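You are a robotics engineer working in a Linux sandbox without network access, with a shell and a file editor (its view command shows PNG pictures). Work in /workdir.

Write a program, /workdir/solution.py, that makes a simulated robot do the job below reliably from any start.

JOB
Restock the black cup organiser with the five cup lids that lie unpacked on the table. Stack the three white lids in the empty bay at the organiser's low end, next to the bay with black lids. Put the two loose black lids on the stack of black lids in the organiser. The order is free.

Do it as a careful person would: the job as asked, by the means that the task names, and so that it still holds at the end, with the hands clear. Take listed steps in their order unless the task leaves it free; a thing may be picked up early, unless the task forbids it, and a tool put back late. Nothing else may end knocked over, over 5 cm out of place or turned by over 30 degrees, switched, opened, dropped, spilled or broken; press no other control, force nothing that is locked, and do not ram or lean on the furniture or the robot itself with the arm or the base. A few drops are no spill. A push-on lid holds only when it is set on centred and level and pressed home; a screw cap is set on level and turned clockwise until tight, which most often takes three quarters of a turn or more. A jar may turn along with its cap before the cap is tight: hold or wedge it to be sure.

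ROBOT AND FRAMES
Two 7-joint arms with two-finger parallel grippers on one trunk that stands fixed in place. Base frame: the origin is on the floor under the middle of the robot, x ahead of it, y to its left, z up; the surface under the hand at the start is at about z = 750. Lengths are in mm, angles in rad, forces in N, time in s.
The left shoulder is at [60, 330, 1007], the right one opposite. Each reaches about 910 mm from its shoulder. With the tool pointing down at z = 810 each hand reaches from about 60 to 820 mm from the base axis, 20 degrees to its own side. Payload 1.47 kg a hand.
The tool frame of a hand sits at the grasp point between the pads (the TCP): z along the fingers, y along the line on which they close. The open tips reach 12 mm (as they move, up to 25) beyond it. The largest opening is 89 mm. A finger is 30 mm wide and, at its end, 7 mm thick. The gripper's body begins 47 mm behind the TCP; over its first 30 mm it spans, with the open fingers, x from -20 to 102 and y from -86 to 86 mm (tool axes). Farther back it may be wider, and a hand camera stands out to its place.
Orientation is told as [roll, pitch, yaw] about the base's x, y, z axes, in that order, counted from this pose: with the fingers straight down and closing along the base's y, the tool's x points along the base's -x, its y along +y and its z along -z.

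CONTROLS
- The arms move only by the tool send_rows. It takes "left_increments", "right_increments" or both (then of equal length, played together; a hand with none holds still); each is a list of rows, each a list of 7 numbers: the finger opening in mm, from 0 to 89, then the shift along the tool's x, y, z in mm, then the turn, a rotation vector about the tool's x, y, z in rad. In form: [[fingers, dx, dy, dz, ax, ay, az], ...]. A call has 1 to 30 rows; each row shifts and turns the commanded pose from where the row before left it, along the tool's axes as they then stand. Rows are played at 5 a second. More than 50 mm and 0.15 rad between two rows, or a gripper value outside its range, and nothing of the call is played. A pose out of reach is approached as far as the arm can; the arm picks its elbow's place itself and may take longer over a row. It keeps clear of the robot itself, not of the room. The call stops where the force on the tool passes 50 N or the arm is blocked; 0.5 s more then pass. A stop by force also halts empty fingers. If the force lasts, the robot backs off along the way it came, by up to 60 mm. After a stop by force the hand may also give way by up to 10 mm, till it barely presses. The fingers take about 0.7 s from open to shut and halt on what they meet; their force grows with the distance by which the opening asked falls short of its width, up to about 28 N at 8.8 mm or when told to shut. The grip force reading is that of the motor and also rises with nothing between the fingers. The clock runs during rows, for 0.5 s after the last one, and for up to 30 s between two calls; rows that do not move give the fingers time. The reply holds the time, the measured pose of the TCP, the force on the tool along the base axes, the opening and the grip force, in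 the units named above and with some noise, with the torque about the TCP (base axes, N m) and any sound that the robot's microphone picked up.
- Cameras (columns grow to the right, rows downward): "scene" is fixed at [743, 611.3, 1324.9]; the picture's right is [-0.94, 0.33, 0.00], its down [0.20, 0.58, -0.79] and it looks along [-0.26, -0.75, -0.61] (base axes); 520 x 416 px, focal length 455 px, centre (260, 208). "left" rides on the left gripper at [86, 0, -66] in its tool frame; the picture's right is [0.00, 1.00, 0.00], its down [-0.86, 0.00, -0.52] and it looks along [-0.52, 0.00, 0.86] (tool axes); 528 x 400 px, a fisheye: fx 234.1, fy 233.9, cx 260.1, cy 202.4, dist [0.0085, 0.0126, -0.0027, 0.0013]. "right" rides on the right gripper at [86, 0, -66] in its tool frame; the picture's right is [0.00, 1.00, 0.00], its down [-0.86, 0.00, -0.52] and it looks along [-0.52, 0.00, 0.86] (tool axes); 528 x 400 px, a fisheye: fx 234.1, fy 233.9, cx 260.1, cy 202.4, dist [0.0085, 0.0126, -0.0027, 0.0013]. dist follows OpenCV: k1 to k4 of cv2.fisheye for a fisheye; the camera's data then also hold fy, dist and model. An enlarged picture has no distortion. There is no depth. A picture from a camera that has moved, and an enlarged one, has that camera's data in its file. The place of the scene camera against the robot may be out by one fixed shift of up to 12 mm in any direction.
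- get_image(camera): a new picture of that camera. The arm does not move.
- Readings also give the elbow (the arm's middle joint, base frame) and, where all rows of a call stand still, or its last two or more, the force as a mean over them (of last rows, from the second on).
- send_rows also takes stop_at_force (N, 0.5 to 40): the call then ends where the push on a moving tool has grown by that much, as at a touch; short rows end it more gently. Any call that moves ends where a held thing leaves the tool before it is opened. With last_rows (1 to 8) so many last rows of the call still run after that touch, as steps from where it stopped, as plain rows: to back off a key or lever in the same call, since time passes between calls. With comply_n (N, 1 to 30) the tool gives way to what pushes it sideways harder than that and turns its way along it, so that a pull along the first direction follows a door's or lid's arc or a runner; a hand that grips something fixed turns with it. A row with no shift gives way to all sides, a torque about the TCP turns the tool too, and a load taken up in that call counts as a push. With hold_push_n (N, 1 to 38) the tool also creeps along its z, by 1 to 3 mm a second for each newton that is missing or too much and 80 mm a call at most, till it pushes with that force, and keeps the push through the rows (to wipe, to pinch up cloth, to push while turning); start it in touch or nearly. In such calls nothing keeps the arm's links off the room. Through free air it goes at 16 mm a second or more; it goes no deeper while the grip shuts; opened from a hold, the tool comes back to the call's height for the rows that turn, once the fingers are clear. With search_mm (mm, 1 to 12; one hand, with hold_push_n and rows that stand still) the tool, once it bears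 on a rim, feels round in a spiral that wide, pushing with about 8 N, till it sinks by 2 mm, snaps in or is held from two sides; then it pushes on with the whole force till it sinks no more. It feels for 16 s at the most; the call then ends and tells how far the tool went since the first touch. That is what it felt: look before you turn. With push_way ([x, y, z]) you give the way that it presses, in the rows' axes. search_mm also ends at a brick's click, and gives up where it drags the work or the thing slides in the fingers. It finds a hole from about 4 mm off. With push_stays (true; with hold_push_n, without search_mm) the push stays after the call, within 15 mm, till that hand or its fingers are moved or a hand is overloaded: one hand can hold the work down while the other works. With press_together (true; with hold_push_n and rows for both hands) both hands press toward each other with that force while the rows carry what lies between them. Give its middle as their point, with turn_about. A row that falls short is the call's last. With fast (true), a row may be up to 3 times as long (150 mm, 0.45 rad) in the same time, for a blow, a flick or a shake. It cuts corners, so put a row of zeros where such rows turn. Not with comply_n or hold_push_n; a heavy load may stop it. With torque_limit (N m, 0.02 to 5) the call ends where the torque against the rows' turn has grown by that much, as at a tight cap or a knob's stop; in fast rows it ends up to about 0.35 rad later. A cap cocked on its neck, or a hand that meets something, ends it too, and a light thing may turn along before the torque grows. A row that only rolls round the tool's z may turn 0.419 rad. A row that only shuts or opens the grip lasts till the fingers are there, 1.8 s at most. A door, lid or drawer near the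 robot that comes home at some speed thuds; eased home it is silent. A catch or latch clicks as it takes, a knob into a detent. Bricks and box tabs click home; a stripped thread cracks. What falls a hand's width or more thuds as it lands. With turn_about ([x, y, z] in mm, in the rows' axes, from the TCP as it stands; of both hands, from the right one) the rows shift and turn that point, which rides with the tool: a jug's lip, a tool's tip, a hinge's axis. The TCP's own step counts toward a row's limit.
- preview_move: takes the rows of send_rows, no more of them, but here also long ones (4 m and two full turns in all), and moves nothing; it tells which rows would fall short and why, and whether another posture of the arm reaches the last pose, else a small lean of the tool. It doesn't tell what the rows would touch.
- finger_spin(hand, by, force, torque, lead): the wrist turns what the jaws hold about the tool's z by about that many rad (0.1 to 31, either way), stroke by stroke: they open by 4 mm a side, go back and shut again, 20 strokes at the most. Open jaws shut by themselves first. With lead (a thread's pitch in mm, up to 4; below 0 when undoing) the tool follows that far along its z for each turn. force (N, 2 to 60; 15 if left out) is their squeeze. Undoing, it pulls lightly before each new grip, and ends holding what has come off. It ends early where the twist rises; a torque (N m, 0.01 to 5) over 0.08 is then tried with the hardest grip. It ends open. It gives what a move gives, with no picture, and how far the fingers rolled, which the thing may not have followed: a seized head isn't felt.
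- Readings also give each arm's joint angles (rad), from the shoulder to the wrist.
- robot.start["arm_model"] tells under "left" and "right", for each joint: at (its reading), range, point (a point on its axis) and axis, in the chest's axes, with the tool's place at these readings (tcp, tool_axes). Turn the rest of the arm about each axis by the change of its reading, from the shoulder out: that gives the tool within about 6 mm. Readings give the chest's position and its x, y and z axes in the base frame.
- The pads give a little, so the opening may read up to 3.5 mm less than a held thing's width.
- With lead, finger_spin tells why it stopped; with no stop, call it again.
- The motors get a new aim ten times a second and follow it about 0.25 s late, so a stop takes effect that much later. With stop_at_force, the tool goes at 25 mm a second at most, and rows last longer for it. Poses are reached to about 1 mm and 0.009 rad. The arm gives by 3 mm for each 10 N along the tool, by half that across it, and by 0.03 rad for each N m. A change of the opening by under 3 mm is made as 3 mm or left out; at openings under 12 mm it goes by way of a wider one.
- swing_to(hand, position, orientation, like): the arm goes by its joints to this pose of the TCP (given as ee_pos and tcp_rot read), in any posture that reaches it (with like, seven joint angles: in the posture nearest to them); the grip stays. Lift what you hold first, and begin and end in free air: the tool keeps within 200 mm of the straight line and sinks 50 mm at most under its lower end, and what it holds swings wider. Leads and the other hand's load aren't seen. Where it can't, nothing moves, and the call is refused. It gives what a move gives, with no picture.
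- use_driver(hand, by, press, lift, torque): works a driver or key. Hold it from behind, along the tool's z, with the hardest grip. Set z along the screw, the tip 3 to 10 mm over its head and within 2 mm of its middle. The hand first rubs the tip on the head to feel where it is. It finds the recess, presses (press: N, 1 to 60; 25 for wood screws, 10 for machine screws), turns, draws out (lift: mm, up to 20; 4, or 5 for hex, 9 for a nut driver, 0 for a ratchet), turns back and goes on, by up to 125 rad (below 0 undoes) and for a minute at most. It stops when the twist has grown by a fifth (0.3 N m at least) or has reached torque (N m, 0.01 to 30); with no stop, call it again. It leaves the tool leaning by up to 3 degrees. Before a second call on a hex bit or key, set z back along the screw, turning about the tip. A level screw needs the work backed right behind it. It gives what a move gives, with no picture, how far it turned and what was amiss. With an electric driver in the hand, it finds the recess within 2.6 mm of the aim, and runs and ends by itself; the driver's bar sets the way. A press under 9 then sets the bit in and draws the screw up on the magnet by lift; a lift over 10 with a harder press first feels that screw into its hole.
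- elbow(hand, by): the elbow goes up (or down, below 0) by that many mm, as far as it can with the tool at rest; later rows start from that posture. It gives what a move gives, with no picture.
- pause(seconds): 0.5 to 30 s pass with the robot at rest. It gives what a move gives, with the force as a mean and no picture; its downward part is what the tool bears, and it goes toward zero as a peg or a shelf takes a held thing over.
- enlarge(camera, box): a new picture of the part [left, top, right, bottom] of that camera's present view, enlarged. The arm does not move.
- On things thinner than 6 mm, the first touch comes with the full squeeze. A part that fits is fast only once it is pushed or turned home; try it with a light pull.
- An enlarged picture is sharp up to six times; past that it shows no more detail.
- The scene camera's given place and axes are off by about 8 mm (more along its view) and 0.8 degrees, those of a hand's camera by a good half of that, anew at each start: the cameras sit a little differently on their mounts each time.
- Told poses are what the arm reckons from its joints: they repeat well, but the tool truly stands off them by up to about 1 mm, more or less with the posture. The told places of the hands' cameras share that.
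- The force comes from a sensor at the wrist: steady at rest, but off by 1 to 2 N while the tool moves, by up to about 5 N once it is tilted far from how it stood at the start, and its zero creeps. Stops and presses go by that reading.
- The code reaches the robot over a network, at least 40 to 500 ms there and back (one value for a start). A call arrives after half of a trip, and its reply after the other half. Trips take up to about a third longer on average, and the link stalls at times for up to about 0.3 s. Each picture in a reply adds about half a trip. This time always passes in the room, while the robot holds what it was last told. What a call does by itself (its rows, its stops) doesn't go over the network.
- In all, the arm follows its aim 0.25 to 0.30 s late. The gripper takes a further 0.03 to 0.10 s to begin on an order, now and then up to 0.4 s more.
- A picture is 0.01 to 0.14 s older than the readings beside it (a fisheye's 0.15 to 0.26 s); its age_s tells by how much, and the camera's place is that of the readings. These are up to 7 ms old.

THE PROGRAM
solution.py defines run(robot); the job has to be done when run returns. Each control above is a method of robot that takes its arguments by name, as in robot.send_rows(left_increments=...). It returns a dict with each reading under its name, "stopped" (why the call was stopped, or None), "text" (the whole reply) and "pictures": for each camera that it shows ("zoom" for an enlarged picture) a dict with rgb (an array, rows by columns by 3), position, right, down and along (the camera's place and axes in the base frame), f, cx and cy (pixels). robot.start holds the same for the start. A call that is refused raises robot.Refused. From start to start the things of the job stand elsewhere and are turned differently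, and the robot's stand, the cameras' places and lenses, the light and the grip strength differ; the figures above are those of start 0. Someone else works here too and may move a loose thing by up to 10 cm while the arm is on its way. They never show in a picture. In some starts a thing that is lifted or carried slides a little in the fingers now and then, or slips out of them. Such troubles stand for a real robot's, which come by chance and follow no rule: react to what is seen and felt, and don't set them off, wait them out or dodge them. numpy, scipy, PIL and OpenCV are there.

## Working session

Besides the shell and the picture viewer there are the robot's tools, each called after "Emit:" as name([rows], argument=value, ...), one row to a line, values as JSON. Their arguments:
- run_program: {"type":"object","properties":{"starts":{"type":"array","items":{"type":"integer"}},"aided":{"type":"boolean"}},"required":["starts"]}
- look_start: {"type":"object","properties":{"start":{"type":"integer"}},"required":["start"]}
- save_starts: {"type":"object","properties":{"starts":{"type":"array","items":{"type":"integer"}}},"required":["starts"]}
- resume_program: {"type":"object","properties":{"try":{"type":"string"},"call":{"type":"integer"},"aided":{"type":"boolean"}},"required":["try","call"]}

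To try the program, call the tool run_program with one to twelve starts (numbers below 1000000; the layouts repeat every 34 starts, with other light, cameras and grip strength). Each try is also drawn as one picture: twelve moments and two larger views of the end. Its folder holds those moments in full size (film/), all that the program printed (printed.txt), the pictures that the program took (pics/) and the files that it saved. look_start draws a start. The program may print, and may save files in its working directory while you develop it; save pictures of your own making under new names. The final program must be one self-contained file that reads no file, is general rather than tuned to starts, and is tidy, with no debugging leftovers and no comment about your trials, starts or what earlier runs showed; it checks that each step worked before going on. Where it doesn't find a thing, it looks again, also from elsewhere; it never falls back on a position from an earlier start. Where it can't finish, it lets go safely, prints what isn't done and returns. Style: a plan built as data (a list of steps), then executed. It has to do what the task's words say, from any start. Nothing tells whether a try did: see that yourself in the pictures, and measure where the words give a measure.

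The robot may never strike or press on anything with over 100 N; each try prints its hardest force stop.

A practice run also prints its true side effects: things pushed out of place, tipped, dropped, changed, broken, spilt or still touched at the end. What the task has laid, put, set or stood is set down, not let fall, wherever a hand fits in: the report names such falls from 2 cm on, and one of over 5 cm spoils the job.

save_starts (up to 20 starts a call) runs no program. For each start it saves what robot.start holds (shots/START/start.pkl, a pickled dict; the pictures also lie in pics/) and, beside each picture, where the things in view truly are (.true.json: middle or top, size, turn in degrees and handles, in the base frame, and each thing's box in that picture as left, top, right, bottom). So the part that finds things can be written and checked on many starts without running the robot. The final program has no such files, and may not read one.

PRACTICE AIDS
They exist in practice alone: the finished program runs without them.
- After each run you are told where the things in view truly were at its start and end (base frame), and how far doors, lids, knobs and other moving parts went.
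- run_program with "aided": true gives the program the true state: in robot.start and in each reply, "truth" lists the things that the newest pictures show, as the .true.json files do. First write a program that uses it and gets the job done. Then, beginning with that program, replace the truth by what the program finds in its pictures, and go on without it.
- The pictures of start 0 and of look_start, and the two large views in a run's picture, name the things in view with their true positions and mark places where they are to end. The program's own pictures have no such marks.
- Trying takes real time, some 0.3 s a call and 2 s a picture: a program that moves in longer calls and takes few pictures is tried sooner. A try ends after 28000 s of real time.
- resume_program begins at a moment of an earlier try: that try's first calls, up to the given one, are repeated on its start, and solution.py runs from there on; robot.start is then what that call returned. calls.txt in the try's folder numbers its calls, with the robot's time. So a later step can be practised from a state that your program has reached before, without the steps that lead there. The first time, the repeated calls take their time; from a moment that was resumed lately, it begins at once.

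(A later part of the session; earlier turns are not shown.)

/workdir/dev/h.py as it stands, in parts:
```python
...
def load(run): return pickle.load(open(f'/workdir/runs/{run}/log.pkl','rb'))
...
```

```bash
cd /workdir; cat dev/p2.py
```

```text
# ---------------------------------------------------------------- the hands

class Trouble(Exception):
    """Something didn't go as intended."""


@dataclass
class Pose:
    """Where a hand's tip is. `pitch` leans the tool about the fingers' closing line, `tilt` leans all of that."""
    tip: np.ndarray
    yaw: float
    pitch: float = 0.0
    tilt: tuple = (0.0, 0.0)

    def axes(self):
        return tipped(self.tilt) @ Rotation.from_euler("yz", [-self.pitch, self.yaw]).as_matrix() @ DOWN

    def at(self, z):
        return replace(self, tip=at_height(self.tip, z))

    def moved(self, shift):
        return replace(self, tip=self.tip + shift)

    def toward(self, other, share):
        return Pose(*((1 - share) * np.array(a) + share * np.array(b)
                      for a, b in zip(vars(self).values(), vars(other).values())))


class Hand:
    def __init__(self, robot, side):
        self.robot, self.side, self.sign = robot, side, 1 if side == "left" else -1
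        self.state = robot.start
        self.shoulder = np.add(robot.start["chest position"], robot.start["arm_model"][side]["point"][0])
        self.opening, self.pitch = OPEN, 0.0
        self.mount = np.zeros(6)
        self.load = None  # the lid that the fingers were closed on

    def read(self, name):
        return self.state[f"{self.side}_{name}"]

    def frame(self):
        return np.array(self.read("ee_pos")), Rotation.from_euler("xyz", self.read("tcp_rot")).as_matrix() @ DOWN

    def bearing(self, point):
        return np.arctan2(point[1] - self.shoulder[1], point[0] - self.shoulder[0])

    def here(self):
        """The measured pose; the last joint tells how many whole turns its yaw holds."""
        tcp, tool = self.frame()
        upright = tool @ DOWN @ turn([0.0, self.pitch, 0.0])
        tilt = upright[:2, 2] / np.sinc(np.arccos(min(upright[2, 2], 1.0)) / np.pi)
        yaw = Rotation.from_matrix(tipped(tilt).T @ upright).as_rotvec()[2]
        rough = self.bearing(tcp) + self.sign * (self.read("joint angles")[6] + np.pi)
        return Pose(tcp + TIP * tool[:, 2], rough + (yaw - rough + np.pi) % (2 * np.pi) - np.pi, self.pitch, tilt)

    def yaws(self, point):
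        """The yaws that the wrist can take at that point."""
        return self.bearing(point) + self.sign * np.arange(0.35, 6.0, 0.05)

    def reaches(self, pose):
        axis = pose.axes()[:, 2]
        arm = self.shoulder - pose.tip + WRIST_BACK * axis
        return np.hypot(length(np.cross(arm, axis)) - WRIST_OUT, arm @ axis) <= ARM_LENGTH

    def leaning(self, pose):
        """The pose, leant back toward the shoulder as far as it takes to reach it."""
        back = -heading(self.bearing(pose.tip))
        while not self.reaches(pose) and length(pose.tilt) < 0.8:
            pose = replace(pose, tilt=pose.tilt + 0.004 * back)
        return pose

    def rows_to(self, goal, step):
        start, goal = self.here(), self.leaning(goal)
        count = 1 + int(max(length(goal.tip - start.tip) / step, abs(goal.yaw - start.yaw) / 0.12))
        while True:
            rows, (tcp, tool) = [], self.frame()
            for share in np.arange(1, count + 1) / count:
                pose = self.leaning(start.toward(goal, share))
                axes = pose.axes()
                place = pose.tip - TIP * axes[:, 2]
                rows.append([self.opening, *(place - tcp) @ tool, *Rotation.from_matrix(tool.T @ axes).as_rotvec()])
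                tcp, tool = place, axes
            if all(length(row[1:4]) < 49 and length(row[4:]) < 0.148 for row in rows):
                return rows
            count += 1 + count // 5

    def play(self, rows, **options):
        """Play rows; True if they ended at the touch that was asked for."""
        for first in range(0, len(rows), 30):
            self.state = self.robot.send_rows(**{f"{self.side}_increments": rows[first:first + 30]}, **options)
            reason = self.state["stopped"]
            if reason and options and "as was asked" in reason:
                return True
            if reason:
                raise Trouble(f"the {self.side} arm was stopped: {reason}")
        return False

    def rest(self, count):
        return [[self.opening, 0, 0, 0, 0, 0, 0]] * count

    def move(self, goal, step=40.0):
        rows = self.rows_to(goal, step)
        self.pitch = goal.pitch
        self.play(rows + self.rest(1))
        if length(self.here().tip - goal.tip) > 10:
            raise Trouble(f"the {self.side} arm fell short of {goal.tip.round()}")

    def settle(self, goal):
        """Move, then take out what is left of the error."""
        for _ in range(4):
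            self.move(goal, 25.0)
            if length(self.here().tip - goal.tip) < 0.6 and length(self.here().tilt - self.leaning(goal).tilt) < 0.008:
                return

    def feel(self, goal, step):
        """Move slowly until something is touched; gives how much of the way was left."""
        self.play(self.rows_to(goal, step) + self.rest(1), stop_at_force=2.5)
        return length(self.here().tip - goal.tip)

    def set_fingers(self, opening):
        self.opening = opening
        self.play(self.rest(3))

    def grips(self):
        return self.read("finger_force") > 1.5

    def look(self):
        picture = self.robot.get_image(camera=self.side)["pictures"][self.side]
        return View(picture, *self.frame(), self.read("opening"), self.mount)


# ---------------------------------------------------------------- choosing grips

def hand_points():
    """Points on the outside of a hand that has just let go, from its tip in the tool's axes."""
    lines = [[(width * x, y * (LOOSE / 2 + out), -height) for width, out, height in edge]
             for edge in FINGER_EDGES for x in (-1, 0, 1) for y in (-1, 1)]
    points = [part for line in lines for part in (line, along_path(line, 4.0)[0])]
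    for near, far, width, low, high in BODY_BOXES:
        loop = along_path([(near, width), (far, width), (far, -width), (near, -width), (near, width)], 8.0)[0]
        points += [at_height(loop, -height) for height in np.linspace(low, high, 3)]
    return np.concatenate(points)


HAND_POINTS = hand_points()


def grip_height(pitch):
    """Where the fingertips take a lid: on its crown, with their lower corners just clear of the skirt."""
    return max(10.3, 7.6 + 15 * np.sin(pitch))


def grip_pose(lid, yaw, pitch):
    return Pose(lid.foot + tipped(lid.tilt)[:, 2] * grip_height(pitch), yaw, pitch, lid.tilt)


def room(pose, organiser, lids):
    """The least distance of a hand in that pose from the organiser and the lids."""
    points = pose.tip + HAND_POINTS @ pose.axes().T
    gaps = [organiser.clearance(points)]
    for lid in lids:
        height = points[:, 2] - lid.foot[2]
        radius = np.interp(height, [5, LID_HEIGHT], [LID_RADIUS, 40])
        gaps.append(np.maximum(length(points[:, :2] - lid.foot[:2]) - radius, height - LID_HEIGHT).min())
    return min(gaps)


def grips_on(lid, hands, pitches):
    """Every grip on the lid that one of the hands can reach."""
    for hand in hands:
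        if hand.sign * lid.foot[1] > -220:
            for pose in (grip_pose(lid, yaw, pitch) for pitch in pitches for yaw in hand.yaws(lid.foot)):
                if hand.reaches(pose) and hand.reaches(pose.moved([0, 0, 15])):
                    yield hand, pose


# ---------------------------------------------------------------- the job

class Restocker:
    def __init__(self, robot):
        self.hands = {side: Hand(robot, side) for side in ("left", "right")}
        self.organiser = None
        self.lids = []  # the loose lids, as last seen
        self.tops = {}  # by colour: the top lid in its bay, as last seen
        self.bases = {"white": BAY_FLOOR - NEST_PITCH}  # by colour: the top lid's height before any is added
        self.counts = {"white": 0, "black": 0}  # lids added so far
        self.shunned = []  # grips whose way was blocked

    # Moving about

    def parking(self, hand):
        return Pose(np.array([PARKING[0], hand.sign * PARKING[1], LOOKOUT_Z]), hand.sign * 1.1)

    def travel(self, hand, goal, height=CRUISE_Z):
        """Go to the goal by way of the free room in front of the organiser; the other hand makes way first."""
        for other in self.hands.values():
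            if other is not hand and length(other.here().tip - self.parking(other).tip) > 20:
                self.route(other, self.parking(other), CRUISE_Z)
        self.route(hand, goal, height)

    def route(self, hand, goal, height):
        start = replace(hand.here(), tilt=(0.0, 0.0))
        start, end = (pose.at(max(pose.tip[2], height)) for pose in (start, goal))
        way = [start, end, goal]
        if self.organiser is None:
            way[0] = start.at(max(start.tip[2], LOOKOUT_Z))
        elif min(start.tip[2], end.tip[2]) < LOOKOUT_Z - 5:
            way[1:1] = [replace(pose, tip=self.organiser.in_front(pose.tip)) for pose in (start, end)]
        for pose in way:
            here = hand.here()
            if length(pose.tip - here.tip) > 2 or abs(pose.yaw - here.yaw) + abs(pose.pitch - here.pitch) > 0.02:
                hand.move(pose)

    # Looking

    def look_from(self, hand, lookout):
        tip = np.array([lookout[0], hand.sign * lookout[1], LOOKOUT_Z])
        self.travel(hand, Pose(tip, hand.bearing(tip) + hand.sign * 0.5))
        return hand.look()

    def note_lids(self, view):
        """Add what the view shows to the loose lids; gives those that it shows."""
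        seen = [lid for lid in sight_lids(view) if not self.organiser.covers(lid.foot)]
        self.lids = seen + [old for old in self.lids if all(length((old.foot - lid.foot)[:2]) > 50 for lid in seen)]
        return seen

    def forget(self, lid):
        self.lids = [other for other in self.lids if length((other.foot - lid.foot)[:2]) > 50]

    def loose(self, colour):
        """The likeliest loose lids of that colour, no more than are still to be put away."""
        lids = sorted((lid for lid in self.lids if lid.colour == colour), key=lambda lid: -lid.match)
        return lids[:WANTED[colour] - self.counts[colour]]

    def survey(self):
        """Look over the table until all lids that are still to be put away have been seen."""
        self.lids = []
        for lookouts in (LOOKOUTS, MORE_LOOKOUTS):
            for hand in self.hands.values():
                for lookout in lookouts:
                    self.note_lids(self.look_from(hand, lookout))
            if all(len(self.loose(colour)) + self.counts[colour] >= WANTED[colour] for colour in WANTED):
                return

    def find_organiser(self, hand):
        views = []
        for lookout in LOOKOUTS + MORE_LOOKOUTS:
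            views.append(self.look_from(hand, lookout))
            fit = search_organiser(views)
            if len(views) >= len(LOOKOUTS) and fit.match > 0.4:
                self.organiser = Organiser(fit.values)
                return views
        raise Trouble("the organiser was not found")

    def track_organiser(self, hand, views):
        """Measure the organiser again; gives how far the middle of its bays has moved."""
        fit, before = fit_organiser(views, self.organiser), self.organiser.to_base([56, 0, 0])
        if fit.match < 0.5:
            raise Trouble("the organiser is not where it was")
        self.organiser = Organiser(fit.values)
        return self.organiser.to_base([56, 0, 0]) - before

    def calibrate(self, side):
        """Find the organiser and the lids, and measure the hand's camera by viewing a white lid from many sides."""
        hand = self.hands[side]
        views = self.find_organiser(hand)
        for view in views:
            self.note_lids(view)
        whites = self.loose("white")
        if not whites:
            self.survey()
            raise Trouble("no white lid was in sight")
        lid = min(whites, key=lambda lid: length(lid.foot[:2] - [470, hand.sign * 60]))
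        for x, y, z, yaw in ((0, 0, 850, 0.5), (0, 0, 850, 1.8), (0, 0, 850, 3.1), (-50, 90, 850, 3.1),
                             (-110, 0, 850, 3.1), (-50, -90, 850, 3.1), (0, 0, 950, 3.1)):
            tip = self.organiser.in_front(at_height(lid.foot[:2] + [x, y], z))
            self.travel(hand, Pose(tip, hand.bearing(lid.foot) + hand.sign * (yaw + 0.2)))
            views.append(hand.look())
        mount, misses = fit_mount(views)
        if (misses < 0.8).sum() < 8:
            raise Trouble(f"the {side} camera's views don't agree")
        hand.mount = mount
        self.track_organiser(hand, views)
        for view in views[::-1]:
            self.note_lids(view)

    def next_seat(self, colour):
        """Where the next lid of that colour is to lie."""
        top = self.tops.get(colour)
        if top is not None:
            return Lid(colour, top.foot + [0, 0, NEST_PITCH])
        return Lid(colour, self.organiser.to_base([*BAYS[colour], FIRST_SEAT_Z[colour]]))

    def placing_grip(self, colour, hands):
        """The hand and pose that leave most room for the fingers in the bay, with little lean."""
        options = [(hand, pose) for hand, pose in grips_on(self.next_seat(colour), hands, np.arange(0, 0.36, 0.035))
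                   if np.cos(pose.yaw - self.organiser.place[2]) > 0.35]
        if not options:
            raise Trouble(f"the {colour} lids' bay is out of reach")
        return max(options, key=lambda grip: min(room(grip[1], self.organiser, []), 8.0) - 4 * grip[1].pitch)

    def inspect(self, colour):
        """Measure the organiser and the top lid in a bay, with the hand that works there; gives that hand."""
        hand, pose = self.placing_grip(colour, self.hands.values())
        hand.opening = LOOSE
        self.travel(hand, pose.at(pose.tip[2] + 70))
        views = [hand.look()]
        hand.move(pose.at(895.0).moved(at_height(60 * heading(pose.yaw), 0.0)))
        views.append(hand.look())
        self.track_organiser(hand, views)
        guesses = [Lid(colour, self.organiser.to_base([BAYS[colour][0], BAYS[colour][1] + y, z]))
                   for y in (-12, 0, 10) for z in BAY_FLOOR + np.arange(0, 50, 12)]
        top = max((fit_lid(views, lid, "bay", (6, 10, 0.1), (7, 4, 2)) for lid in guesses), key=lambda lid: lid.match)
        top = fit_lid(views, top, "bay", (6, 10, 0.1))
        if top.match > 0.5:
            self.tops[colour] = top
            base = self.bases.setdefault(colour, top.foot[2])
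            self.counts[colour] = max(0, round((top.foot[2] - base) / NEST_PITCH))
        elif colour == "black" or self.counts[colour]:
            raise Trouble(f"the {colour} stack doesn't show")
        return hand

    # Handling a lid

    def picking_grip(self, lid, hands, pitches, liked_yaw=None):
        """The hand and pose that take the lid clear of all else, or None."""
        others = [other for other in self.lids if 50 < length((other.foot - lid.foot)[:2]) < 200]

        def merit(grip):
            hand, pose = grip
            turning = pose.yaw - (hand.bearing(lid.foot) + hand.sign if liked_yaw is None else liked_yaw)
            return min(room(pose, self.organiser, others), 15.0) - 25 * pose.pitch - abs(turning)

        options = [(hand, pose) for hand, pose in grips_on(lid, hands, pitches)
                   if not any(length(pose.tip - bad.tip) < 30 and abs(np.sin(pose.yaw - bad.yaw)) < 0.5
                              for bad in self.shunned)]
        best = max(options, key=merit, default=None)
        return best if best and room(best[1], self.organiser, others) > 3 else None

    def centre_over(self, hand, lid, pose, z):
        """Go to that height over the lid and measure it again; gives it and the grip on it."""
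        hand.settle(pose.at(z))
        view = hand.look()
        self.forget(lid)
        seen = [other for other in self.note_lids(view) if other.colour == lid.colour]
        found = min(seen, key=lambda other: length(other.foot - lid.foot), default=None)
        if found is None or length((found.foot - lid.foot)[:2]) > 15:
            raise Trouble(f"the {lid.colour} lid is not where it was")
        found = fit_lid([view], replace(found, foot=at_height(found.foot, TABLE)), "table", (10, FIXED, FIXED))
        return found, grip_pose(found, pose.yaw, pose.pitch)

    def pick(self, hand, lid, pose):
        hand.opening = OPEN
        self.travel(hand, pose.at(HOVER_Z))
        for z in (HOVER_Z, pose.tip[2] + 18):
            lid, pose = self.centre_over(hand, lid, pose, z)
        hand.settle(pose.moved([0, 0, 15]))
        if hand.feel(pose, 2.5) > 2.5:
            self.shunned.append(pose)
            raise Trouble("the fingers met something beside the lid")
        self.forget(lid)
        hand.load = lid
        for squeeze in (0, 3):
            hand.set_fingers(GRIP - 0.9 * (grip_height(pose.pitch) - grip_height(0)) - squeeze)
            if hand.read("finger_force") > 3:
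                hand.move(pose.at(CARRY_Z), 15.0)
                return
        raise Trouble("the fingers closed on nothing")

    def check_load(self, hand):
        """See how the lid sits in the fingers; gives its foot from the tip, and the view."""
        view, pose = hand.look(), hand.here()
        axes, due = tipped(pose.tilt), np.array([0, 0, -grip_height(pose.pitch)])
        lid = fit_lid([view], Lid(hand.load.colour, pose.tip + axes @ due, pose.tilt), "hand", (4, 2, 0.1))
        offset = (lid.foot - pose.tip) @ axes
        if not hand.grips() or lid.match < 0.35:
            raise Trouble("the lid is not in the fingers as it should be")
        if length((offset - due)[:2]) > 4 or length(lid.tilt - pose.tilt) > 0.08:
            raise Trouble("the lid has shifted in the fingers")
        view.hide(lid.foot + at_height(AROUND * (LID_RADIUS + 6), 5.0))
        return offset, view

    def lower(self, hand, pose, early):
        """Lower the lid until it rests, which it may do at most `early` above the pose, and let go."""
        left = hand.feel(pose.moved([0, 0, 9]), 4.0)
        if left < 2:
            hand.settle(pose.moved([0, 0, 9]))
            hand.feel(pose.moved([0, 0, -4]), 1.5)
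        if hand.here().tip[2] > pose.tip[2] + early:
            raise Trouble("the lid met something on its way down")
        hand.set_fingers(LOOSE)
        hand.load = None
        hand.move(pose.moved([0, 0, 40]), 12.0)

    def set_aside(self, hand):
        """Set the held lid down on a free spot in front of the organiser, where either hand gets at it."""
        spots = self.organiser.to_base(at_height(grid(np.arange(-120, -330, -20), np.arange(-120, 121, 20)), TABLE))
        liked = np.array([500, 0, TABLE])
        spot = max(spots.reshape(-1, 3), key=lambda spot: min([130, *(length(spot - lid.foot) for lid in self.lids)])
                   - 0.05 * length(spot - liked))
        lid = Lid(hand.load.colour, spot, match=1.0)
        yaws = hand.yaws(spot)
        pose = grip_pose(lid, np.clip(hand.here().yaw, yaws.min(), yaws.max()), hand.pitch)
        self.travel(hand, pose.at(CARRY_Z), CARRY_Z)
        self.lower(hand, pose, 25.0)
        self.lids.append(lid)
        return lid

    def stow(self, hand, pose):
        """Carry the held lid to its bay and set it down there."""
        seat = self.next_seat(hand.load.colour).foot
        self.travel(hand, replace(pose, tip=self.organiser.in_front(at_height(seat, CARRY_Z))), CARRY_Z)
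        self.check_load(hand)
        self.travel(hand, pose.at(CRUISE_Z - 5), CRUISE_Z - 5)
        offset, view = self.check_load(hand)
        shift = self.track_organiser(hand, [view])
        if length(shift) > 3:
            raise Trouble("the organiser has moved")
        pose = replace(pose, tip=seat - offset)
        hand.settle(pose.at(CRUISE_Z - 5))
        self.lower(hand, pose, 8.0)

    def fetch(self, colour, hand):
        """Put one loose lid on its stack; if that hand can't take it as it must hold it, by way of a free spot."""
        if not self.loose(colour):
            self.survey()
        if not self.loose(colour):
            raise Trouble(f"no loose {colour} lid was found")
        _, placing = self.placing_grip(colour, [hand])
        lid = min(self.loose(colour), key=lambda lid: length(lid.foot - self.organiser.in_front(placing.tip)))
        grip = self.picking_grip(lid, [hand], [placing.pitch], placing.yaw)
        if grip is None:
            grip = self.picking_grip(lid, self.hands.values(), np.arange(0, 0.56, 0.05))
            if grip is None:
                raise Trouble(f"no hand gets at the {colour} lid at {lid.foot[:2].round()}")
            self.pick(grip[0], lid, grip[1])
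            lid = self.set_aside(grip[0])
            grip = self.picking_grip(lid, [hand], [placing.pitch], placing.yaw)
            if grip is None:
                raise Trouble(f"there is no room to take the {colour} lid")
        self.pick(hand, lid, grip[1])
        self.stow(hand, placing)

    def stack(self, colour, count):
        """Bring the stack of that colour to `count` added lids."""
        hand = self.inspect(colour) if self.inspected != colour else self.worker
        for _ in range(ATTEMPTS):
            if self.counts[colour] >= count:
                return
            self.fetch(colour, hand)
            hand = self.inspect(colour)
        raise Trouble(f"the {colour} stack doesn't grow")

    inspected = None

    def recover(self):
        """Get the hands empty and up after trouble."""
        for hand in self.hands.values():
            if hand.load is not None and hand.grips():
                if self.organiser.covers(hand.here().tip):
                    hand.move(hand.here().at(CRUISE_Z), 12.0)
                self.set_aside(hand)
            hand.load = None
            hand.set_fingers(LOOSE)

    def withdraw(self):
        for hand in self.hands.values():
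            self.route(hand, self.parking(hand), CRUISE_Z)


WANTED = {"white": 3, "black": 2}
FIRST_SEAT_Z = {"white": BAY_FLOOR, "black": 789.0}

PLAN = [
    ("measure the left camera", Restocker.calibrate, "left"),
    ("measure the right camera", Restocker.calibrate, "right"),
    ("stack the first white lid", Restocker.stack, "white", 1),
    ("stack the second white lid", Restocker.stack, "white", 2),
    ("stack the third white lid", Restocker.stack, "white", 3),
    ("stack the first black lid", Restocker.stack, "black", 1),
    ("stack the second black lid", Restocker.stack, "black", 2),
    ("take the hands away", Restocker.withdraw),
]


def run(robot):
    job = Restocker(robot)
    for name, step, *arguments in PLAN:
        for _ in range(ATTEMPTS):
            try:
                step(job, *arguments)
                break
            except (Trouble, robot.Refused) as trouble:
                print(f"{name}: {trouble}")
                job.recover()
        else:
            print(f"NOT DONE: {name}")
```

```bash
cd /workdir; cat dev/shim.py; cat dev/h.py
```

```text
# ======== development shim
import pickle, traceback, time as _time
np.set_printoptions(precision=1, suppress=True, linewidth=200)
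_LOG, _TXT, _S = [], [], {'truth': None, 'clock': 0, 'tag': '', 'calls': 0}
def _say(*a): _TXT.append('%4.0f #%d ' % (_S['clock'], _S['calls']) + ' '.join(('%.2f' % x) if isinstance(x, float) else str(x) for x in a))
def _true(p):
    T = [t for t in (_S['truth'] or []) if t['name'] == 'cup lid']
    if not T: return np.full(3, np.nan), -1
    t = min(T, key=lambda t: length(np.array(t['centre']) - [0, 0, 8.5] - p)); return np.array(t['centre']) - [0, 0, 8.5], t['tilt']
class _Proxy:
    def __init__(s, r): s.r = r; s.start = r.start; s.Refused = r.Refused
    def get_image(s, camera):
        x = s.r.get_image(camera=camera); _S['truth'] = x.get('truth'); _S['calls'] += 1; return x
    def send_rows(s, **k):
        x = s.r.send_rows(**k); _S['clock'] = x['clock']; _S['calls'] += 1
        extra = [l for l in x['text'].split('\n') if not l.startswith(('left', 'right', 'chest', 'clock', 'truth', 'stopped'))]
        h = 'left' if 'left_increments' in k else 'right'
        if x['stopped'] or extra: _say('   stop', h, x[h + '_ee_pos'], x[h + '_contact_force'], (x['stopped'] or '')[:100], str(extra)[:200] if extra else '')
        return x
def _wrap(cls, name, after=None, before=None):
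    f = getattr(cls, name)
    def g(*a, **k):
        old = _S['tag']
        if cls is Restocker: _S['tag'] = name
        if before: before(*a)
        try: r = f(*a, **k)
        except Trouble as e:
            if not getattr(e, 'said', 0): _say('TROUBLE in', name, e); e.said = 1
            raise
        finally: _S['tag'] = old
        if after: after(r, *a)
        return r
    setattr(cls, name, g)
    for i, st in enumerate(PLAN):
        if st[1] is f: PLAN[i] = (st[0], g, *st[2:])
def _look(v, h): _LOG.append(dict(tag=_S['tag'], side=h.side, pic=v.picture, truth=_S['truth'], mount=h.mount, call=_S['calls'], pitch=h.pitch, state={k: x for k, x in h.state.items() if k.startswith(h.side)}))
_wrap(Hand, 'look', _look)
_wrap(Hand, 'set_fingers', lambda r, h, o: _say('   fingers', float(o), h.read('opening'), h.read('finger_force'), 'tip', h.here().tip) if o < 85 else None)
_wrap(Restocker, 'calibrate', lambda r, j, s: _say('cal', s, j.hands[s].mount * [57, 57, 57, 1, 1, 1], 'org', j.organiser.place * [1, 1, 57], [(l.colour[0], l.foot.round().astype(int).tolist(), round(float(l.match), 2)) for l in j.lids]))
_wrap(Restocker, 'centre_over', lambda r, j, h, l, p, z: _say('  centre i%d' % (len(_LOG) - 1), 'z%.0f' % z, 'step', (r[0].foot - l.foot)[:2], 'err', (r[0].foot - _true(r[0].foot)[0])[:2], float(r[0].match)))
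_wrap(Restocker, 'pick', before=lambda j, h, l, p: _say('pick', h.side, l.colour, l.foot, 'yaw', float(p.yaw), 'pitch', float(p.pitch), 'room', float(room(p, j.organiser, []))))
def _load(r, j, h):
    p = h.here(); t, tilt = _true(p.tip); _say('  load i%d' % (len(_LOG) - 1), r[0], 'true', (t - p.tip) @ tipped(p.tilt), 'tilt', tilt, 'fit', (np.array(_S['fit'].tilt) - p.tilt) * 57, float(_S['fit'].match), 'lean', p.tilt * 57, h.read('opening'), h.read('finger_force'))
_wrap(Restocker, 'check_load', _load)
_fit_lid = fit_lid
def fit_lid(*a, **k):
    _S['fit'] = _fit_lid(*a, **k); return _S['fit']
def _insp(r, j, c):
    t = j.tops.get(c)
    _say('inspect i%d' % (len(_LOG) - 1), c, r.side, 'org', j.organiser.place * [1, 1, 57], 'count', j.counts[c], *((t.foot, np.array(t.tilt) * 57, float(t.match), 'err', t.foot - _true(t.foot)[0], 'tilt', _true(t.foot)[1]) if t else ('empty', float(_S['fit'].match))))
_wrap(Restocker, 'inspect', _insp)
_wrap(Restocker, 'lower', before=lambda j, h, p, e: _say('  lower', h.side, p.tip, 'yaw', float(p.yaw), 'pitch', float(p.pitch), 'room', float(room(p, j.organiser, []))))
_wrap(Restocker, 'survey', lambda r, j: _say('survey', [(l.colour[0], l.foot.round().astype(int).tolist(), round(float(l.match), 2)) for l in j.lids]))
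for _n in ('stack', 'recover'): _wrap(Restocker, _n)
_run = run
def run(robot):
    t0 = _time.time()
    try: _run(_Proxy(robot))
    except Exception: _say(traceback.format_exc()); print(traceback.format_exc()[-600:])
    finally:
        _say('end; real', _time.time() - t0)
        pickle.dump(_LOG, open('log.pkl', 'wb')); open('log.txt', 'w').write('\n'.join(_TXT) + '\n')
import pickle,time,numpy as np,cv2
from scipy.spatial.transform import Rotation
import importlib,os
S=importlib.import_module(os.environ.get('SOL','sol'))
np.set_printoptions(precision=1,suppress=True,linewidth=220)
def from_log(l,m=np.zeros(6)):
    h=l['side'];st=l['state']
    tcp=np.array(st[h+'_ee_pos']);R=Rotation.from_euler('xyz',st[h+'_tcp_rot']).as_matrix()@S.DOWN
    v=S.View(l['pic'],tcp,R,st[h+'_opening'],m); v.tcp=tcp; v.tool=R; return v
def load(run): return pickle.load(open(f'/workdir/runs/{run}/log.pkl','rb'))
RUNS=['008_start1','008_start2','008_start4','008_start5','008_start8','008_start23']
def overlay(v,curves,centre,half=100,scale=3,curves2=()):
    px=v.project(np.array(centre,float)); x0,y0=int(px[0])-half,int(px[1])-half
    im=cv2.copyMakeBorder(v.picture['rgb'],300,300,300,300,0)[y0+300:y0+300+2*half,x0+300:x0+300+2*half,::-1]
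    im=cv2.resize(im,None,fx=scale,fy=scale,interpolation=cv2.INTER_CUBIC).astype(np.float32)
    im=(255*np.clip(im/np.percentile(im,99.5),0,1)**.8).astype(np.uint8)
    for cs,col in ((curves,(0,0,255)),(curves2,(0,255,0))):
      for c in cs:
        P=v.project(c.points)[np.broadcast_to(c.used,len(c.points))&v.sample(c.points[None])[1][0]][::2]
        for p in P: cv2.circle(im,tuple(((p-[x0,y0]+.5)*scale-.5).round().astype(int).tolist()),1,col,-1)
    return im
def tile(ims,cols,out):
    ims=list(ims)
    while len(ims)%cols: ims.append(np.zeros_like(ims[0]))
    cv2.imwrite(out,np.vstack([np.hstack(ims[i:i+cols]) for i in range(0,len(ims),cols)]))
```

```bash
cd /workdir; cat runs/009_start1/log.txt | cut -c1-220 | head -90; ls runs/010_start1; cat dev/x1.py; cat runs/010_start1/printed.txt | cut -c1-400
```

```text
  23 #20 cal left [ 0.3  0.1 -0.2  3.9 -5.3  1.5] org [641.   56.8   0.1] [('w', [536, 223, 751], 0.96), ('b', [681, 279, 751], 0.85), ('w', [391, -128, 750], 0.95), ('w', [478, 78, 752], 0.98)]
  50 #39 cal right [-0.5  0.5  0.4  2.  -2.9  2.9] org [642.2  58.4  -0.3] [('b', [518, -261, 751], 0.68), ('w', [390, -128, 751], 0.95), ('w', [476, 75, 754], 0.92), ('w', [536, 223, 751], 0.96), ('b', [681, 279, 751], 
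  64 #46 inspect i19 white left org [640.2  57.5   0.1] count 0 empty 0.11
  64 #46 pick left white [476.5  74.9 753.9] yaw 0.60 pitch 0.14 room 122.70
  72 #54   centre i20 z835 step [1.4 2.3] err [-0.1 -0.8] 0.74
  77 #59   centre i21 z782 step [2.6 0.4] err [ 2.5 -0.4] 0.69
  82 #62    fingers 80.00 83.30 9.80 tip [481.   77.3 760.7]
  84 #65   load i22 [ -1.3  -1.1 -10.8] true [ -1.8  -0.6 -10.9] tilt 0 fit [-1.3 -1. ] 0.74 lean [0.1 0.3] 83.30 9.10
  87 #68   load i23 [ -1.5  -1.3 -10.3] true [ -1.5  -0.9 -10.6] tilt 0 fit [-1.1 -1.1] 0.76 lean [-0.2 -0.2] 83.30 9.10
  91 #72   lower left [697.6 122.  763.3] yaw 0.58 pitch 0.14 room 4.25
  99 #75    stop left [696.0, 120.8, 777.7] [0.0, 0.0, 0.2] stopped in row 8 (left hand): the force on the tool changed by as much as was asked; the commanded p 
 109 #84 inspect i25 white left org [640.   57.7   0.1] count 1 [696.8 120.7 752.2] [-0.9 -0.1] 0.94 err [ 0.8 -0.3 -0.3] tilt 0
 116 #91 inspect i27 white left org [640.1  58.6   0.1] count 1 [697.4 121.  752.2] [-1.8 -0.4] 0.90 err [ 1.4 -0.  -0.3] tilt 0
 116 #91 pick left white [535.9 223.1 751.2] yaw 0.58 pitch 0.14 room 64.20
 123 #97   centre i28 z835 step [-1.1 -0.2] err [-0.2 -1.1] 0.78
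 128 #102 TROUBLE in centre_over the white lid is not where it was
 137 #111 inspect i31 white left org [640.2  58.    0.1] count 1 [697.1 120.5 752.6] [-1.4 -0.2] 0.97 err [ 1.1 -0.5  0.1] tilt 0
 137 #111 pick left white [577.  259.8 749.9] yaw 0.56 pitch 0.14 room 28.11
 145 #118   centre i32 z835 step [-3.6 -1. ] err [-0.6 -0.3] 0.78
 150 #123   centre i33 z778 step [3.2 0.6] err [2.6 0.3] 0.62
 154 #126    fingers 80.00 83.30 9.10 tip [576.  258.9 760.9]
 158 #129    stop left [558.7, 127.2, 814.7] [0.2, 0.0, -0.4] stopped in row 4 (left hand): the held thing left the tool; the commanded pose is now the measured o 
 158 #129 TROUBLE in stack the left arm was stopped: stopped in row 4 (left hand): the held thing left the tool; the commanded pose is now the measured one
 167 #138 inspect i35 white left org [640.3  57.8   0.1] count 1 [696.8 120.7 752.8] [-0.9  0.2] 0.95 err [ 0.8 -0.3  0.3] tilt 0
 167 #138 pick left white [ 389.7 -128.3  750.5] yaw 0.60 pitch 0.14 room 204.95
 172 #140 TROUBLE in pick the left arm fell short of [ 390. -128.  850.]
 181 #148 inspect i37 white left org [640.3  58.    0. ] count 1 [697.1 120.7 752.2] [-1.2 -0.3] 0.92 err [ 1.1 -0.3 -0.3] tilt 0
 181 #148 pick left white [ 389.7 -128.3  750.5] yaw 0.60 pitch 0.14 room 204.68
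 186 #150 TROUBLE in pick the left arm fell short of [ 390. -128.  850.]
 194 #158 inspect i39 white left org [640.   58.3   0. ] count 1 [697.7 121.2 751.3] [-2.2 -0.7] 0.92 err [ 1.7  0.2 -1.2] tilt 0
 194 #158 pick left white [ 389.7 -128.3  750.5] yaw 0.60 pitch 0.18 room 207.78
 199 #160 TROUBLE in pick the left arm fell short of [ 390. -128.  850.]
 209 #168 inspect i41 white left org [640.2  57.4   0.1] count 1 [696.2 120.4 753.4] [-0.1  0.3] 0.96 err [ 0.2 -0.6  0.9] tilt 0
 209 #168 pick left white [ 389.7 -128.3  750.5] yaw 0.60 pitch 0.14 room 204.89
 214 #170 TROUBLE in pick the left arm fell short of [ 390. -128.  850.]
 223 #178 inspect i43 white left org [640.1  57.8   0. ] count 1 [697.  120.5 752.8] [-1.3 -0.3] 0.95 err [ 1.  -0.5  0.3] tilt 0
 223 #178 pick left white [ 389.7 -128.3  750.5] yaw 0.60 pitch 0.14 room 204.52
 228 #180 TROUBLE in pick the left arm fell short of [ 390. -128.  850.]
 237 #188 inspect i45 white left org [640.7  58.4  -0.3] count 1 [696.8 120.4 753.5] [-0.1  0.3] 0.89 err [ 0.8 -0.6  1. ] tilt 0
 237 #188 pick left white [ 389.7 -128.3  750.5] yaw 0.60 pitch 0.11 room 200.52
 242 #190 TROUBLE in pick the left arm fell short of [ 390. -128.  850.]
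 250 #198 inspect i47 white left org [639.9  57.4   0. ] count 1 [696.8 120.5 752.4] [-1.2 -0.3] 0.94 err [ 0.8 -0.5 -0.1] tilt 0
 250 #198 pick left white [ 389.7 -128.3  750.5] yaw 0.60 pitch 0.14 room 204.28
 255 #200 TROUBLE in pick the left arm fell short of [ 390. -128.  850.]
 264 #208 inspect i49 white left org [639.4  57.3   0. ] count 1 [697.1 120.6 751.3] [-1.9 -0.4] 0.93 err [ 1.1 -0.4 -1.2] tilt 0
 264 #208 pick left white [ 389.7 -128.3  750.5] yaw 0.60 pitch 0.18 room 207.14
 269 #210 TROUBLE in pick the left arm fell short of [ 390. -128.  850.]
 278 #218 inspect i51 white left org [640.1  57.4   0.1] count 1 [696.3 120.5 753.4] [-0.2  0.3] 0.95 err [ 0.3 -0.5  0.9] tilt 0
 278 #218 pick left white [ 389.7 -128.3  750.5] yaw 0.60 pitch 0.14 room 204.65
 283 #220 TROUBLE in pick the left arm fell short of [ 390. -128.  850.]
 291 #228 inspect i53 white left org [640.   58.1  -0. ] count 1 [697.1 120.7 752.4] [-1.3 -0.2] 0.94 err [ 1.1 -0.3 -0.1] tilt 0
 291 #228 pick left white [ 389.7 -128.3  750.5] yaw 0.60 pitch 0.14 room 204.31
 296 #230 TROUBLE in pick the left arm fell short of [ 390. -128.  850.]
 305 #238 inspect i55 white left org [640.   57.9   0. ] count 1 [696.9 120.7 752.2] [-1.4 -0.4] 0.96 err [ 0.9 -0.3 -0.3] tilt 0
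 305 #238 pick left white [ 389.7 -128.3  750.5] yaw 0.60 pitch 0.14 room 204.37
 310 #240 TROUBLE in pick the left arm fell short of [ 390. -128.  850.]
 319 #248 inspect i57 white left org [640.1  57.7   0.1] count 1 [698.5 120.5 751.2] [-2.6 -0.5] 0.79 err [ 2.5 -0.5 -1.3] tilt 0
 319 #248 pick left white [ 389.7 -128.3  750.5] yaw 0.60 pitch 0.18 room 208.04
 324 #250 TROUBLE in pick the left arm fell short of [ 390. -128.  850.]
 333 #258 inspect i59 white left org [639.8  57.9  -0.1] count 1 [696.9 120.6 752.3] [-1.3 -0.1] 0.90 err [ 0.9 -0.4 -0.2] tilt 0
 333 #258 pick left white [ 389.7 -128.3  750.5] yaw 0.60 pitch 0.14 room 203.78
 337 #260 TROUBLE in pick the left arm fell short of [ 390. -128.  850.]
 346 #268 inspect i61 white left org [640.   57.9  -0. ] count 1 [697.  120.7 752.2] [-1.1 -0.5] 0.97 err [ 1.  -0.3 -0.3] tilt 0
 346 #268 pick left white [ 389.7 -128.3  750.5] yaw 0.60 pitch 0.14 room 204.29
 351 #270 TROUBLE in pick the left arm fell short of [ 390. -128.  850.]
 364 #276 TROUBLE in inspect the right arm fell short of [696. -13. 869.]
 370 #280 TROUBLE in inspect the right arm fell short of [696. -13. 869.]
 375 #284 TROUBLE in inspect the right arm fell short of [696. -13. 869.]
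 381 #289 TROUBLE in inspect the right arm fell short of [696. -13. 869.]
 387 #293 TROUBLE in inspect the right arm fell short of [696. -13. 869.]
 392 #297 TROUBLE in inspect the right arm fell short of [696. -13. 869.]
 399 #302 TROUBLE in inspect the right arm fell short of [696. -13. 869.]
 404 #306 TROUBLE in inspect the right arm fell short of [696. -13. 869.]
 410 #310 TROUBLE in inspect the right arm fell short of [696. -13. 869.]
 415 #314 TROUBLE in inspect the right arm fell short of [696. -13. 869.]
 420 #318 TROUBLE in inspect the right arm fell short of [696. -13. 869.]
 426 #322 TROUBLE in inspect the right arm fell short of [696. -13. 869.]
 431 #326 TROUBLE in inspect the right arm fell short of [696. -13. 869.]
 437 #330 TROUBLE in inspect the right arm fell short of [696. -13. 869.]
 442 #334 TROUBLE in inspect the right arm fell short of [696. -13. 869.]
 448 #338 TROUBLE in inspect the right arm fell short of [696. -13. 869.]
 455 #342 end; real 587.61
calls.txt
film
film.png
printed.txt
solution.py

def run(robot):
    print(robot.start['text'])
clock: 172.0
left_ee_pos: [403.0, -104.8, 868.2]
left_tcp_rot: [-0.002, -0.136, 0.601]
left_contact_force: [0.1, 0.8, -0.2]
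left_torque: [-0.1, 0.01, -0.01]
left_opening: 88.4
left_finger_force: 0.0
left_joint angles: [3.06, -1.159, -1.602, 1.747, -1.276, 1.555, -0.895]
left_elbow: [333.1, 300.0, 1123.1]
left hand out of reach, approached as far as the arm can: row 9 (row 9: joint 1 at its end (1 is at the shoulder); short by 29.0 mm and 0.0 rad)
right_ee_pos: [319.1, -520.4, 1014.0]
right_tcp_rot: [-0.004, 0.002, -1.101]
right_contact_force: [-0.2, -0.1, 0.5]
right_torque: [0.04, -0.04, 0.0]
right_opening: 86.0
right_finger_force: 0.1
right_joint angles: [1.031, -1.417, -0.857, 2.283, -0.944, 1.974, -1.679]
right_elbow: [-52.1, -594.1, 1086.0]
left joints allow a turn about the tool's z of: [2.094, -3.84]
chest position: [0.1, -0.0, 1007.0]
chest axes: [[1.0, 0.0, 0.0], [0.0, 1.0, -0.0001], [0.0, 0.0001, 1.0]]
```

View /workdir/start0/pics/000_scene.png

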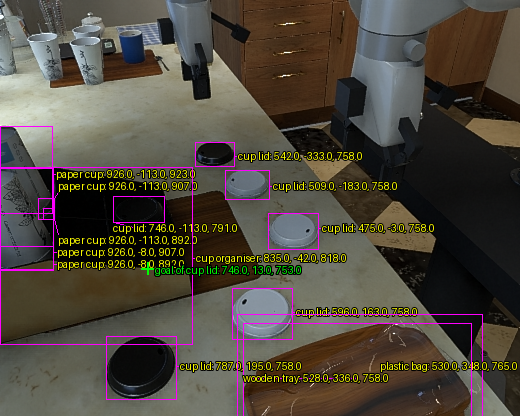

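```bash
cd /workdir; python - <<'E'
import pickle,numpy as np
np.set_printoptions(precision=3,suppress=True,linewidth=200)
s=pickle.load(open('shots/0/start.pkl','rb'))
for side in ('left','right'):
    m=s['arm_model'][side]
    for k,v in m.items(): print(side,k,np.array(v).round(3).tolist())
import glob
for i in range(34):
    s=pickle.load(open(f'shots/{i}/start.pkl','rb'))
    print(i,np.array(s['left_joint angles']).round(1),np.array(s['left_elbow']).round(),np.array(s['right_joint angles']).round(1),np.array(s['right_elbow']).round())
E
head -c 1500 runs/009_start1/calls.txt
```

```text
left at [0.687, -0.202, -0.234, 2.184, -0.052, 1.155, -2.664]
left range [[-3.054, 3.054], [-2.025, 2.059], [-3.054, 3.054], [-0.052, 3.159], [-3.054, 3.054], [-1.658, 3.107], [-3.054, 3.054]]
left point [[60.0, 330.0, 0.0], [60.0, 330.0, 0.0], [14.4, 367.3, 287.0], [60.8, 345.1, 297.3], [368.7, 190.3, 229.8], [368.7, 190.3, 229.8], [436.2, 155.4, 132.7]]
left axis [[0.0, 0.0, -1.0], [0.634, 0.773, 0.0], [0.156, -0.128, -0.98], [0.441, 0.896, -0.047], [-0.812, 0.42, 0.404], [0.46, 0.888, 0.0], [0.0, -0.001, 1.0]]
1 2.8 s send_rows
2 4.9 s send_rows
3 5.0 s get_image
4 7.5 s send_rows
5 8.5 s send_rows
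6 8.5 s get_image
7 11.0 s send_rows
8 11.0 s get_image
9 14.1 s send_rows
10 14.1 s get_image
11 17.1 s send_rows
12 17.2 s get_image
13 18.6 s send_rows
14 18.6 s get_image
15 20.1 s send_rows
16 20.1 s get_image
17 21.6 s send_rows
18 21.6 s get_image
19 23.2 s send_rows
20 23.3 s get_image
21 29.7 s send_rows
22 32.8 s send_rows
23 32.9 s get_image
24 35.4 s send_rows
25 35.4 s get_image
26 37.6 s send_rows
27 37.7 s get_image
28 40.7 s send_rows
29 40.8 s get_image
30 43.8 s send_rows
31 43.8 s get_image
32 45.2 s send_rows
33 45.3 s get_image
34 46.7 s send_rows
35 46.8 s get_image
36 48.2 s send_rows
37 48.2 s get_image
38 49.9 s send_rows
39 49.9 s get_image
40 56.1 s send_rows
41 59.5 s send_rows
42 61.1 s send_rows
43 62.1 s send_rows
44 62.1 s get_image
45 63.5 s send_rows
46 63.6 s get_image
47 65.8 s send_rows
48 67.4 s send_rows
49 68.4 s send_rows
50 69.4 s send_rows
51 70.4 s send_rows
52 71.4 s send_rows
53 72.3 s send_rows
54 72.4 s get_image
55 73.9 s send_rows
56 74.9 s send_rows
57 75.9 s send_rows
58 76.8 s send_rows
59 76.9 s get_image
60 78.0 s send_rows
61 80.2 s send_rows
62 81.6 s send_rows
63 83.0 s send_rows
64 84.3 s send_rows
65 84.4 s get_image
66 85.6 s send_rows
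67 87.2 s send_rows
68 87.3 s get_image
69 88.3 s send_rows
70 89.3 s send_rows
71 90.3 s send_rows
72 91.3 s send_rows
73 95.9 s send_rows
74 96.9 s send_rows
75 99.1 s send_rows
76 100.2 s sendTraceback (most recent call last):
  File "<stdin>", line 6, in <module>
numpy._core._exceptions._UFuncOutputCastingError: Cannot cast ufunc 'multiply' output from dtype('float64') to dtype('bool') with casting rule 'same_kind'
```

```bash
cd /workdir/dev; python - <<'E'
import pickle,numpy as np
np.set_printoptions(precision=1,suppress=True,linewidth=200)
L=pickle.load(open('/workdir/runs/009_start1/log.pkl','rb'))
for i,l in enumerate(L[:37]):
    h=l['side'];st=l['state']
    print(i,l['tag'],h,np.array(st[h+'_ee_pos']).round(),np.array(st[h+'_tcp_rot']),np.array(st[h+'_joint angles']),np.array(st[h+'_elbow']).round())
E
```

```text
0 calibrate left [ 670.  260. 1014.] [ 0.  -0.   0.4] [ 0.7  0.7 -0.9  1.2  0.5  1.5 -2.9] [ 247.  232. 1217.]
1 calibrate left [ 420.  130. 1013.] [ 0.  0. -0.] [ 1.5 -0.3 -0.9  2.1 -0.3  1.3 -2.4] [  94.  400. 1294.]
2 calibrate left [484.  74. 865.] [ 0.  -0.   0.2] [ 1.4  0.3 -0.9  2.1  0.4  0.9 -2.7] [ 120.  210. 1273.]
3 calibrate left [482.  74. 863.] [-0.   0.   1.5] [ 1.6  0.5 -1.2  2.1  0.5  0.9 -1.5] [ 102.  177. 1259.]
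4 calibrate left [483.  73. 864.] [0.  0.  2.7] [ 1.7  0.7 -1.4  2.   0.8  1.1 -0.4] [  79.  128. 1225.]
5 calibrate left [432. 164. 864.] [ 0.  -0.   2.8] [ 2.   0.6 -1.7  2.4  0.8  1.  -0.5] [  34.  158. 1249.]
6 calibrate left [373.  73. 864.] [-0.  -0.   2.8] [ 2.3  0.7 -1.7  2.4  0.8  1.1 -0.3] [ -21.  156. 1235.]
7 calibrate left [433. -17. 864.] [0.  0.  2.8] [ 1.9  0.8 -1.4  2.   0.8  1.1 -0.2] [  41.  112. 1209.]
8 calibrate left [482.  74. 964.] [0.  0.  2.8] [ 1.8  0.6 -1.6  1.9  0.7  1.3 -0.3] [  64.  149. 1243.]
9 calibrate right [ 670. -260. 1013.] [-0.  -0.  -0.4] [ 2.6 -0.8 -2.   1.2 -0.7  1.6 -2.3] [ 273. -402. 1202.]
10 calibrate right [ 420. -130. 1014.] [-0. -0.  0.] [ 1.8 -0.5 -1.1  2.1 -0.5  1.3 -2.2] [ 131. -444. 1272.]
11 calibrate right [ 388. -134.  864.] [ 0.   0.  -0.2] [ 1.8 -0.4 -1.3  2.5 -0.5  0.9 -2. ] [ 134. -421. 1280.]
12 calibrate right [ 388. -134.  864.] [ 0.   0.  -1.5] [ 1.6 -0.3 -1.   2.5 -0.3  0.8 -0.9] [ 105. -377. 1298.]
13 calibrate right [ 388. -133.  864.] [-0.  -0.  -2.8] [ 1.4 -0.2 -0.8  2.5 -0.2  0.8  0.3] [  93. -358. 1302.]
14 calibrate right [338. -44. 863.] [ 0.  -0.  -2.8] [ 1.5 -0.1 -0.7  2.4 -0.1  0.8  0.5] [  93. -320. 1303.]
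15 calibrate right [ 278. -134.  864.] [-0.   0.  -2.8] [ 1.3 -0.5 -0.6  2.8 -0.4  0.9  0.7] [  58. -449. 1280.]
16 calibrate right [ 339. -223.  865.] [-0.   0.  -2.8] [ 1.1 -0.6 -0.8  2.8 -0.5  0.9  0.4] [  36. -467. 1270.]
17 calibrate right [ 388. -133.  964.] [ 0.  -0.  -2.8] [ 1.4 -0.4 -0.7  2.3 -0.3  1.1  0.4] [  77. -413. 1292.]
18 inspect left [696. 120. 847.] [-0.  -0.1  0.6] [ 3.  -0.9 -2.3  1.3 -0.9  1.2 -1.8] [ 319.  337. 1153.]
19 inspect left [748. 153. 909.] [ 0.  -0.1  0.6] [ 3.1 -1.  -2.3  0.9 -0.8  1.4 -2. ] [ 333.  309. 1125.]
20 centre_over left [475.  73. 849.] [-0.  -0.1  0.6] [ 2.6 -0.5 -1.9  2.1 -0.8  0.9 -1.4] [ 217.  364. 1258.]
21 centre_over left [476.  76. 796.] [ 0.  -0.1  0.6] [ 2.7 -0.6 -2.1  2.2 -0.9  0.8 -1.3] [ 246.  361. 1237.]
22 check_load left [558. 120. 813.] [-0.  -0.1  0.6] [ 2.7 -0.7 -2.1  2.  -0.9  0.9 -1.5] [ 262.  380. 1219.]
23 check_load left [695. 121. 858.] [ 0.  -0.1  0.6] [ 2.9 -0.9 -2.2  1.3 -0.9  1.2 -1.8] [ 318.  340. 1155.]
24 inspect left [694. 120. 847.] [ 0.  -0.1  0.6] [ 2.9 -1.  -2.2  1.3 -0.9  1.2 -1.8] [ 321.  342. 1149.]
25 inspect left [744. 154. 909.] [ 0.  -0.1  0.6] [ 3.  -1.  -2.2  0.9 -0.9  1.4 -2. ] [ 332.  317. 1128.]
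26 inspect left [695. 119. 852.] [ 0.  -0.1  0.6] [ 3.  -0.9 -2.3  1.3 -0.9  1.2 -1.8] [ 320.  338. 1152.]
27 inspect left [744. 153. 909.] [-0.  -0.1  0.6] [ 3.  -1.  -2.3  0.9 -0.9  1.4 -2. ] [ 330.  318. 1131.]
28 centre_over left [534. 222. 849.] [ 0.  -0.1  0.6] [ 2.3 -0.4 -2.   2.2 -0.7  0.8 -1.8] [ 187.  406. 1265.]
29 centre_over left [533. 222. 793.] [ 0.  -0.1  0.6] [ 2.4 -0.5 -2.1  2.2 -0.9  0.7 -1.7] [ 218.  412. 1246.]
30 inspect left [696. 120. 853.] [ 0.  -0.1  0.6] [ 3.  -0.9 -2.3  1.3 -0.9  1.2 -1.8] [ 319.  338. 1153.]
31 inspect left [746. 153. 908.] [-0.  -0.1  0.6] [ 3.  -1.  -2.3  0.9 -0.8  1.4 -2. ] [ 330.  318. 1131.]
32 centre_over left [575. 259. 849.] [ 0.  -0.1  0.6] [ 2.3 -0.5 -2.1  2.1 -0.8  0.9 -1.9] [ 205.  421. 1251.]
33 centre_over left [572. 258. 792.] [ 0.  -0.1  0.6] [ 2.4 -0.6 -2.2  2.1 -0.9  0.8 -1.8] [ 231.  426. 1231.]
34 inspect left [695. 119. 853.] [ 0.  -0.1  0.6] [ 3.  -0.9 -2.3  1.3 -0.9  1.2 -1.8] [ 319.  336. 1154.]
35 inspect left [745. 153. 908.] [ 0.  -0.1  0.6] [ 3.1 -1.  -2.3  0.9 -0.8  1.4 -2. ] [ 331.  314. 1129.]
36 inspect left [694. 118. 854.] [-0.  -0.1  0.6] [ 2.8 -1.3 -1.7  1.3 -1.4  1.5 -1.7] [ 344.  378. 1082.]
```

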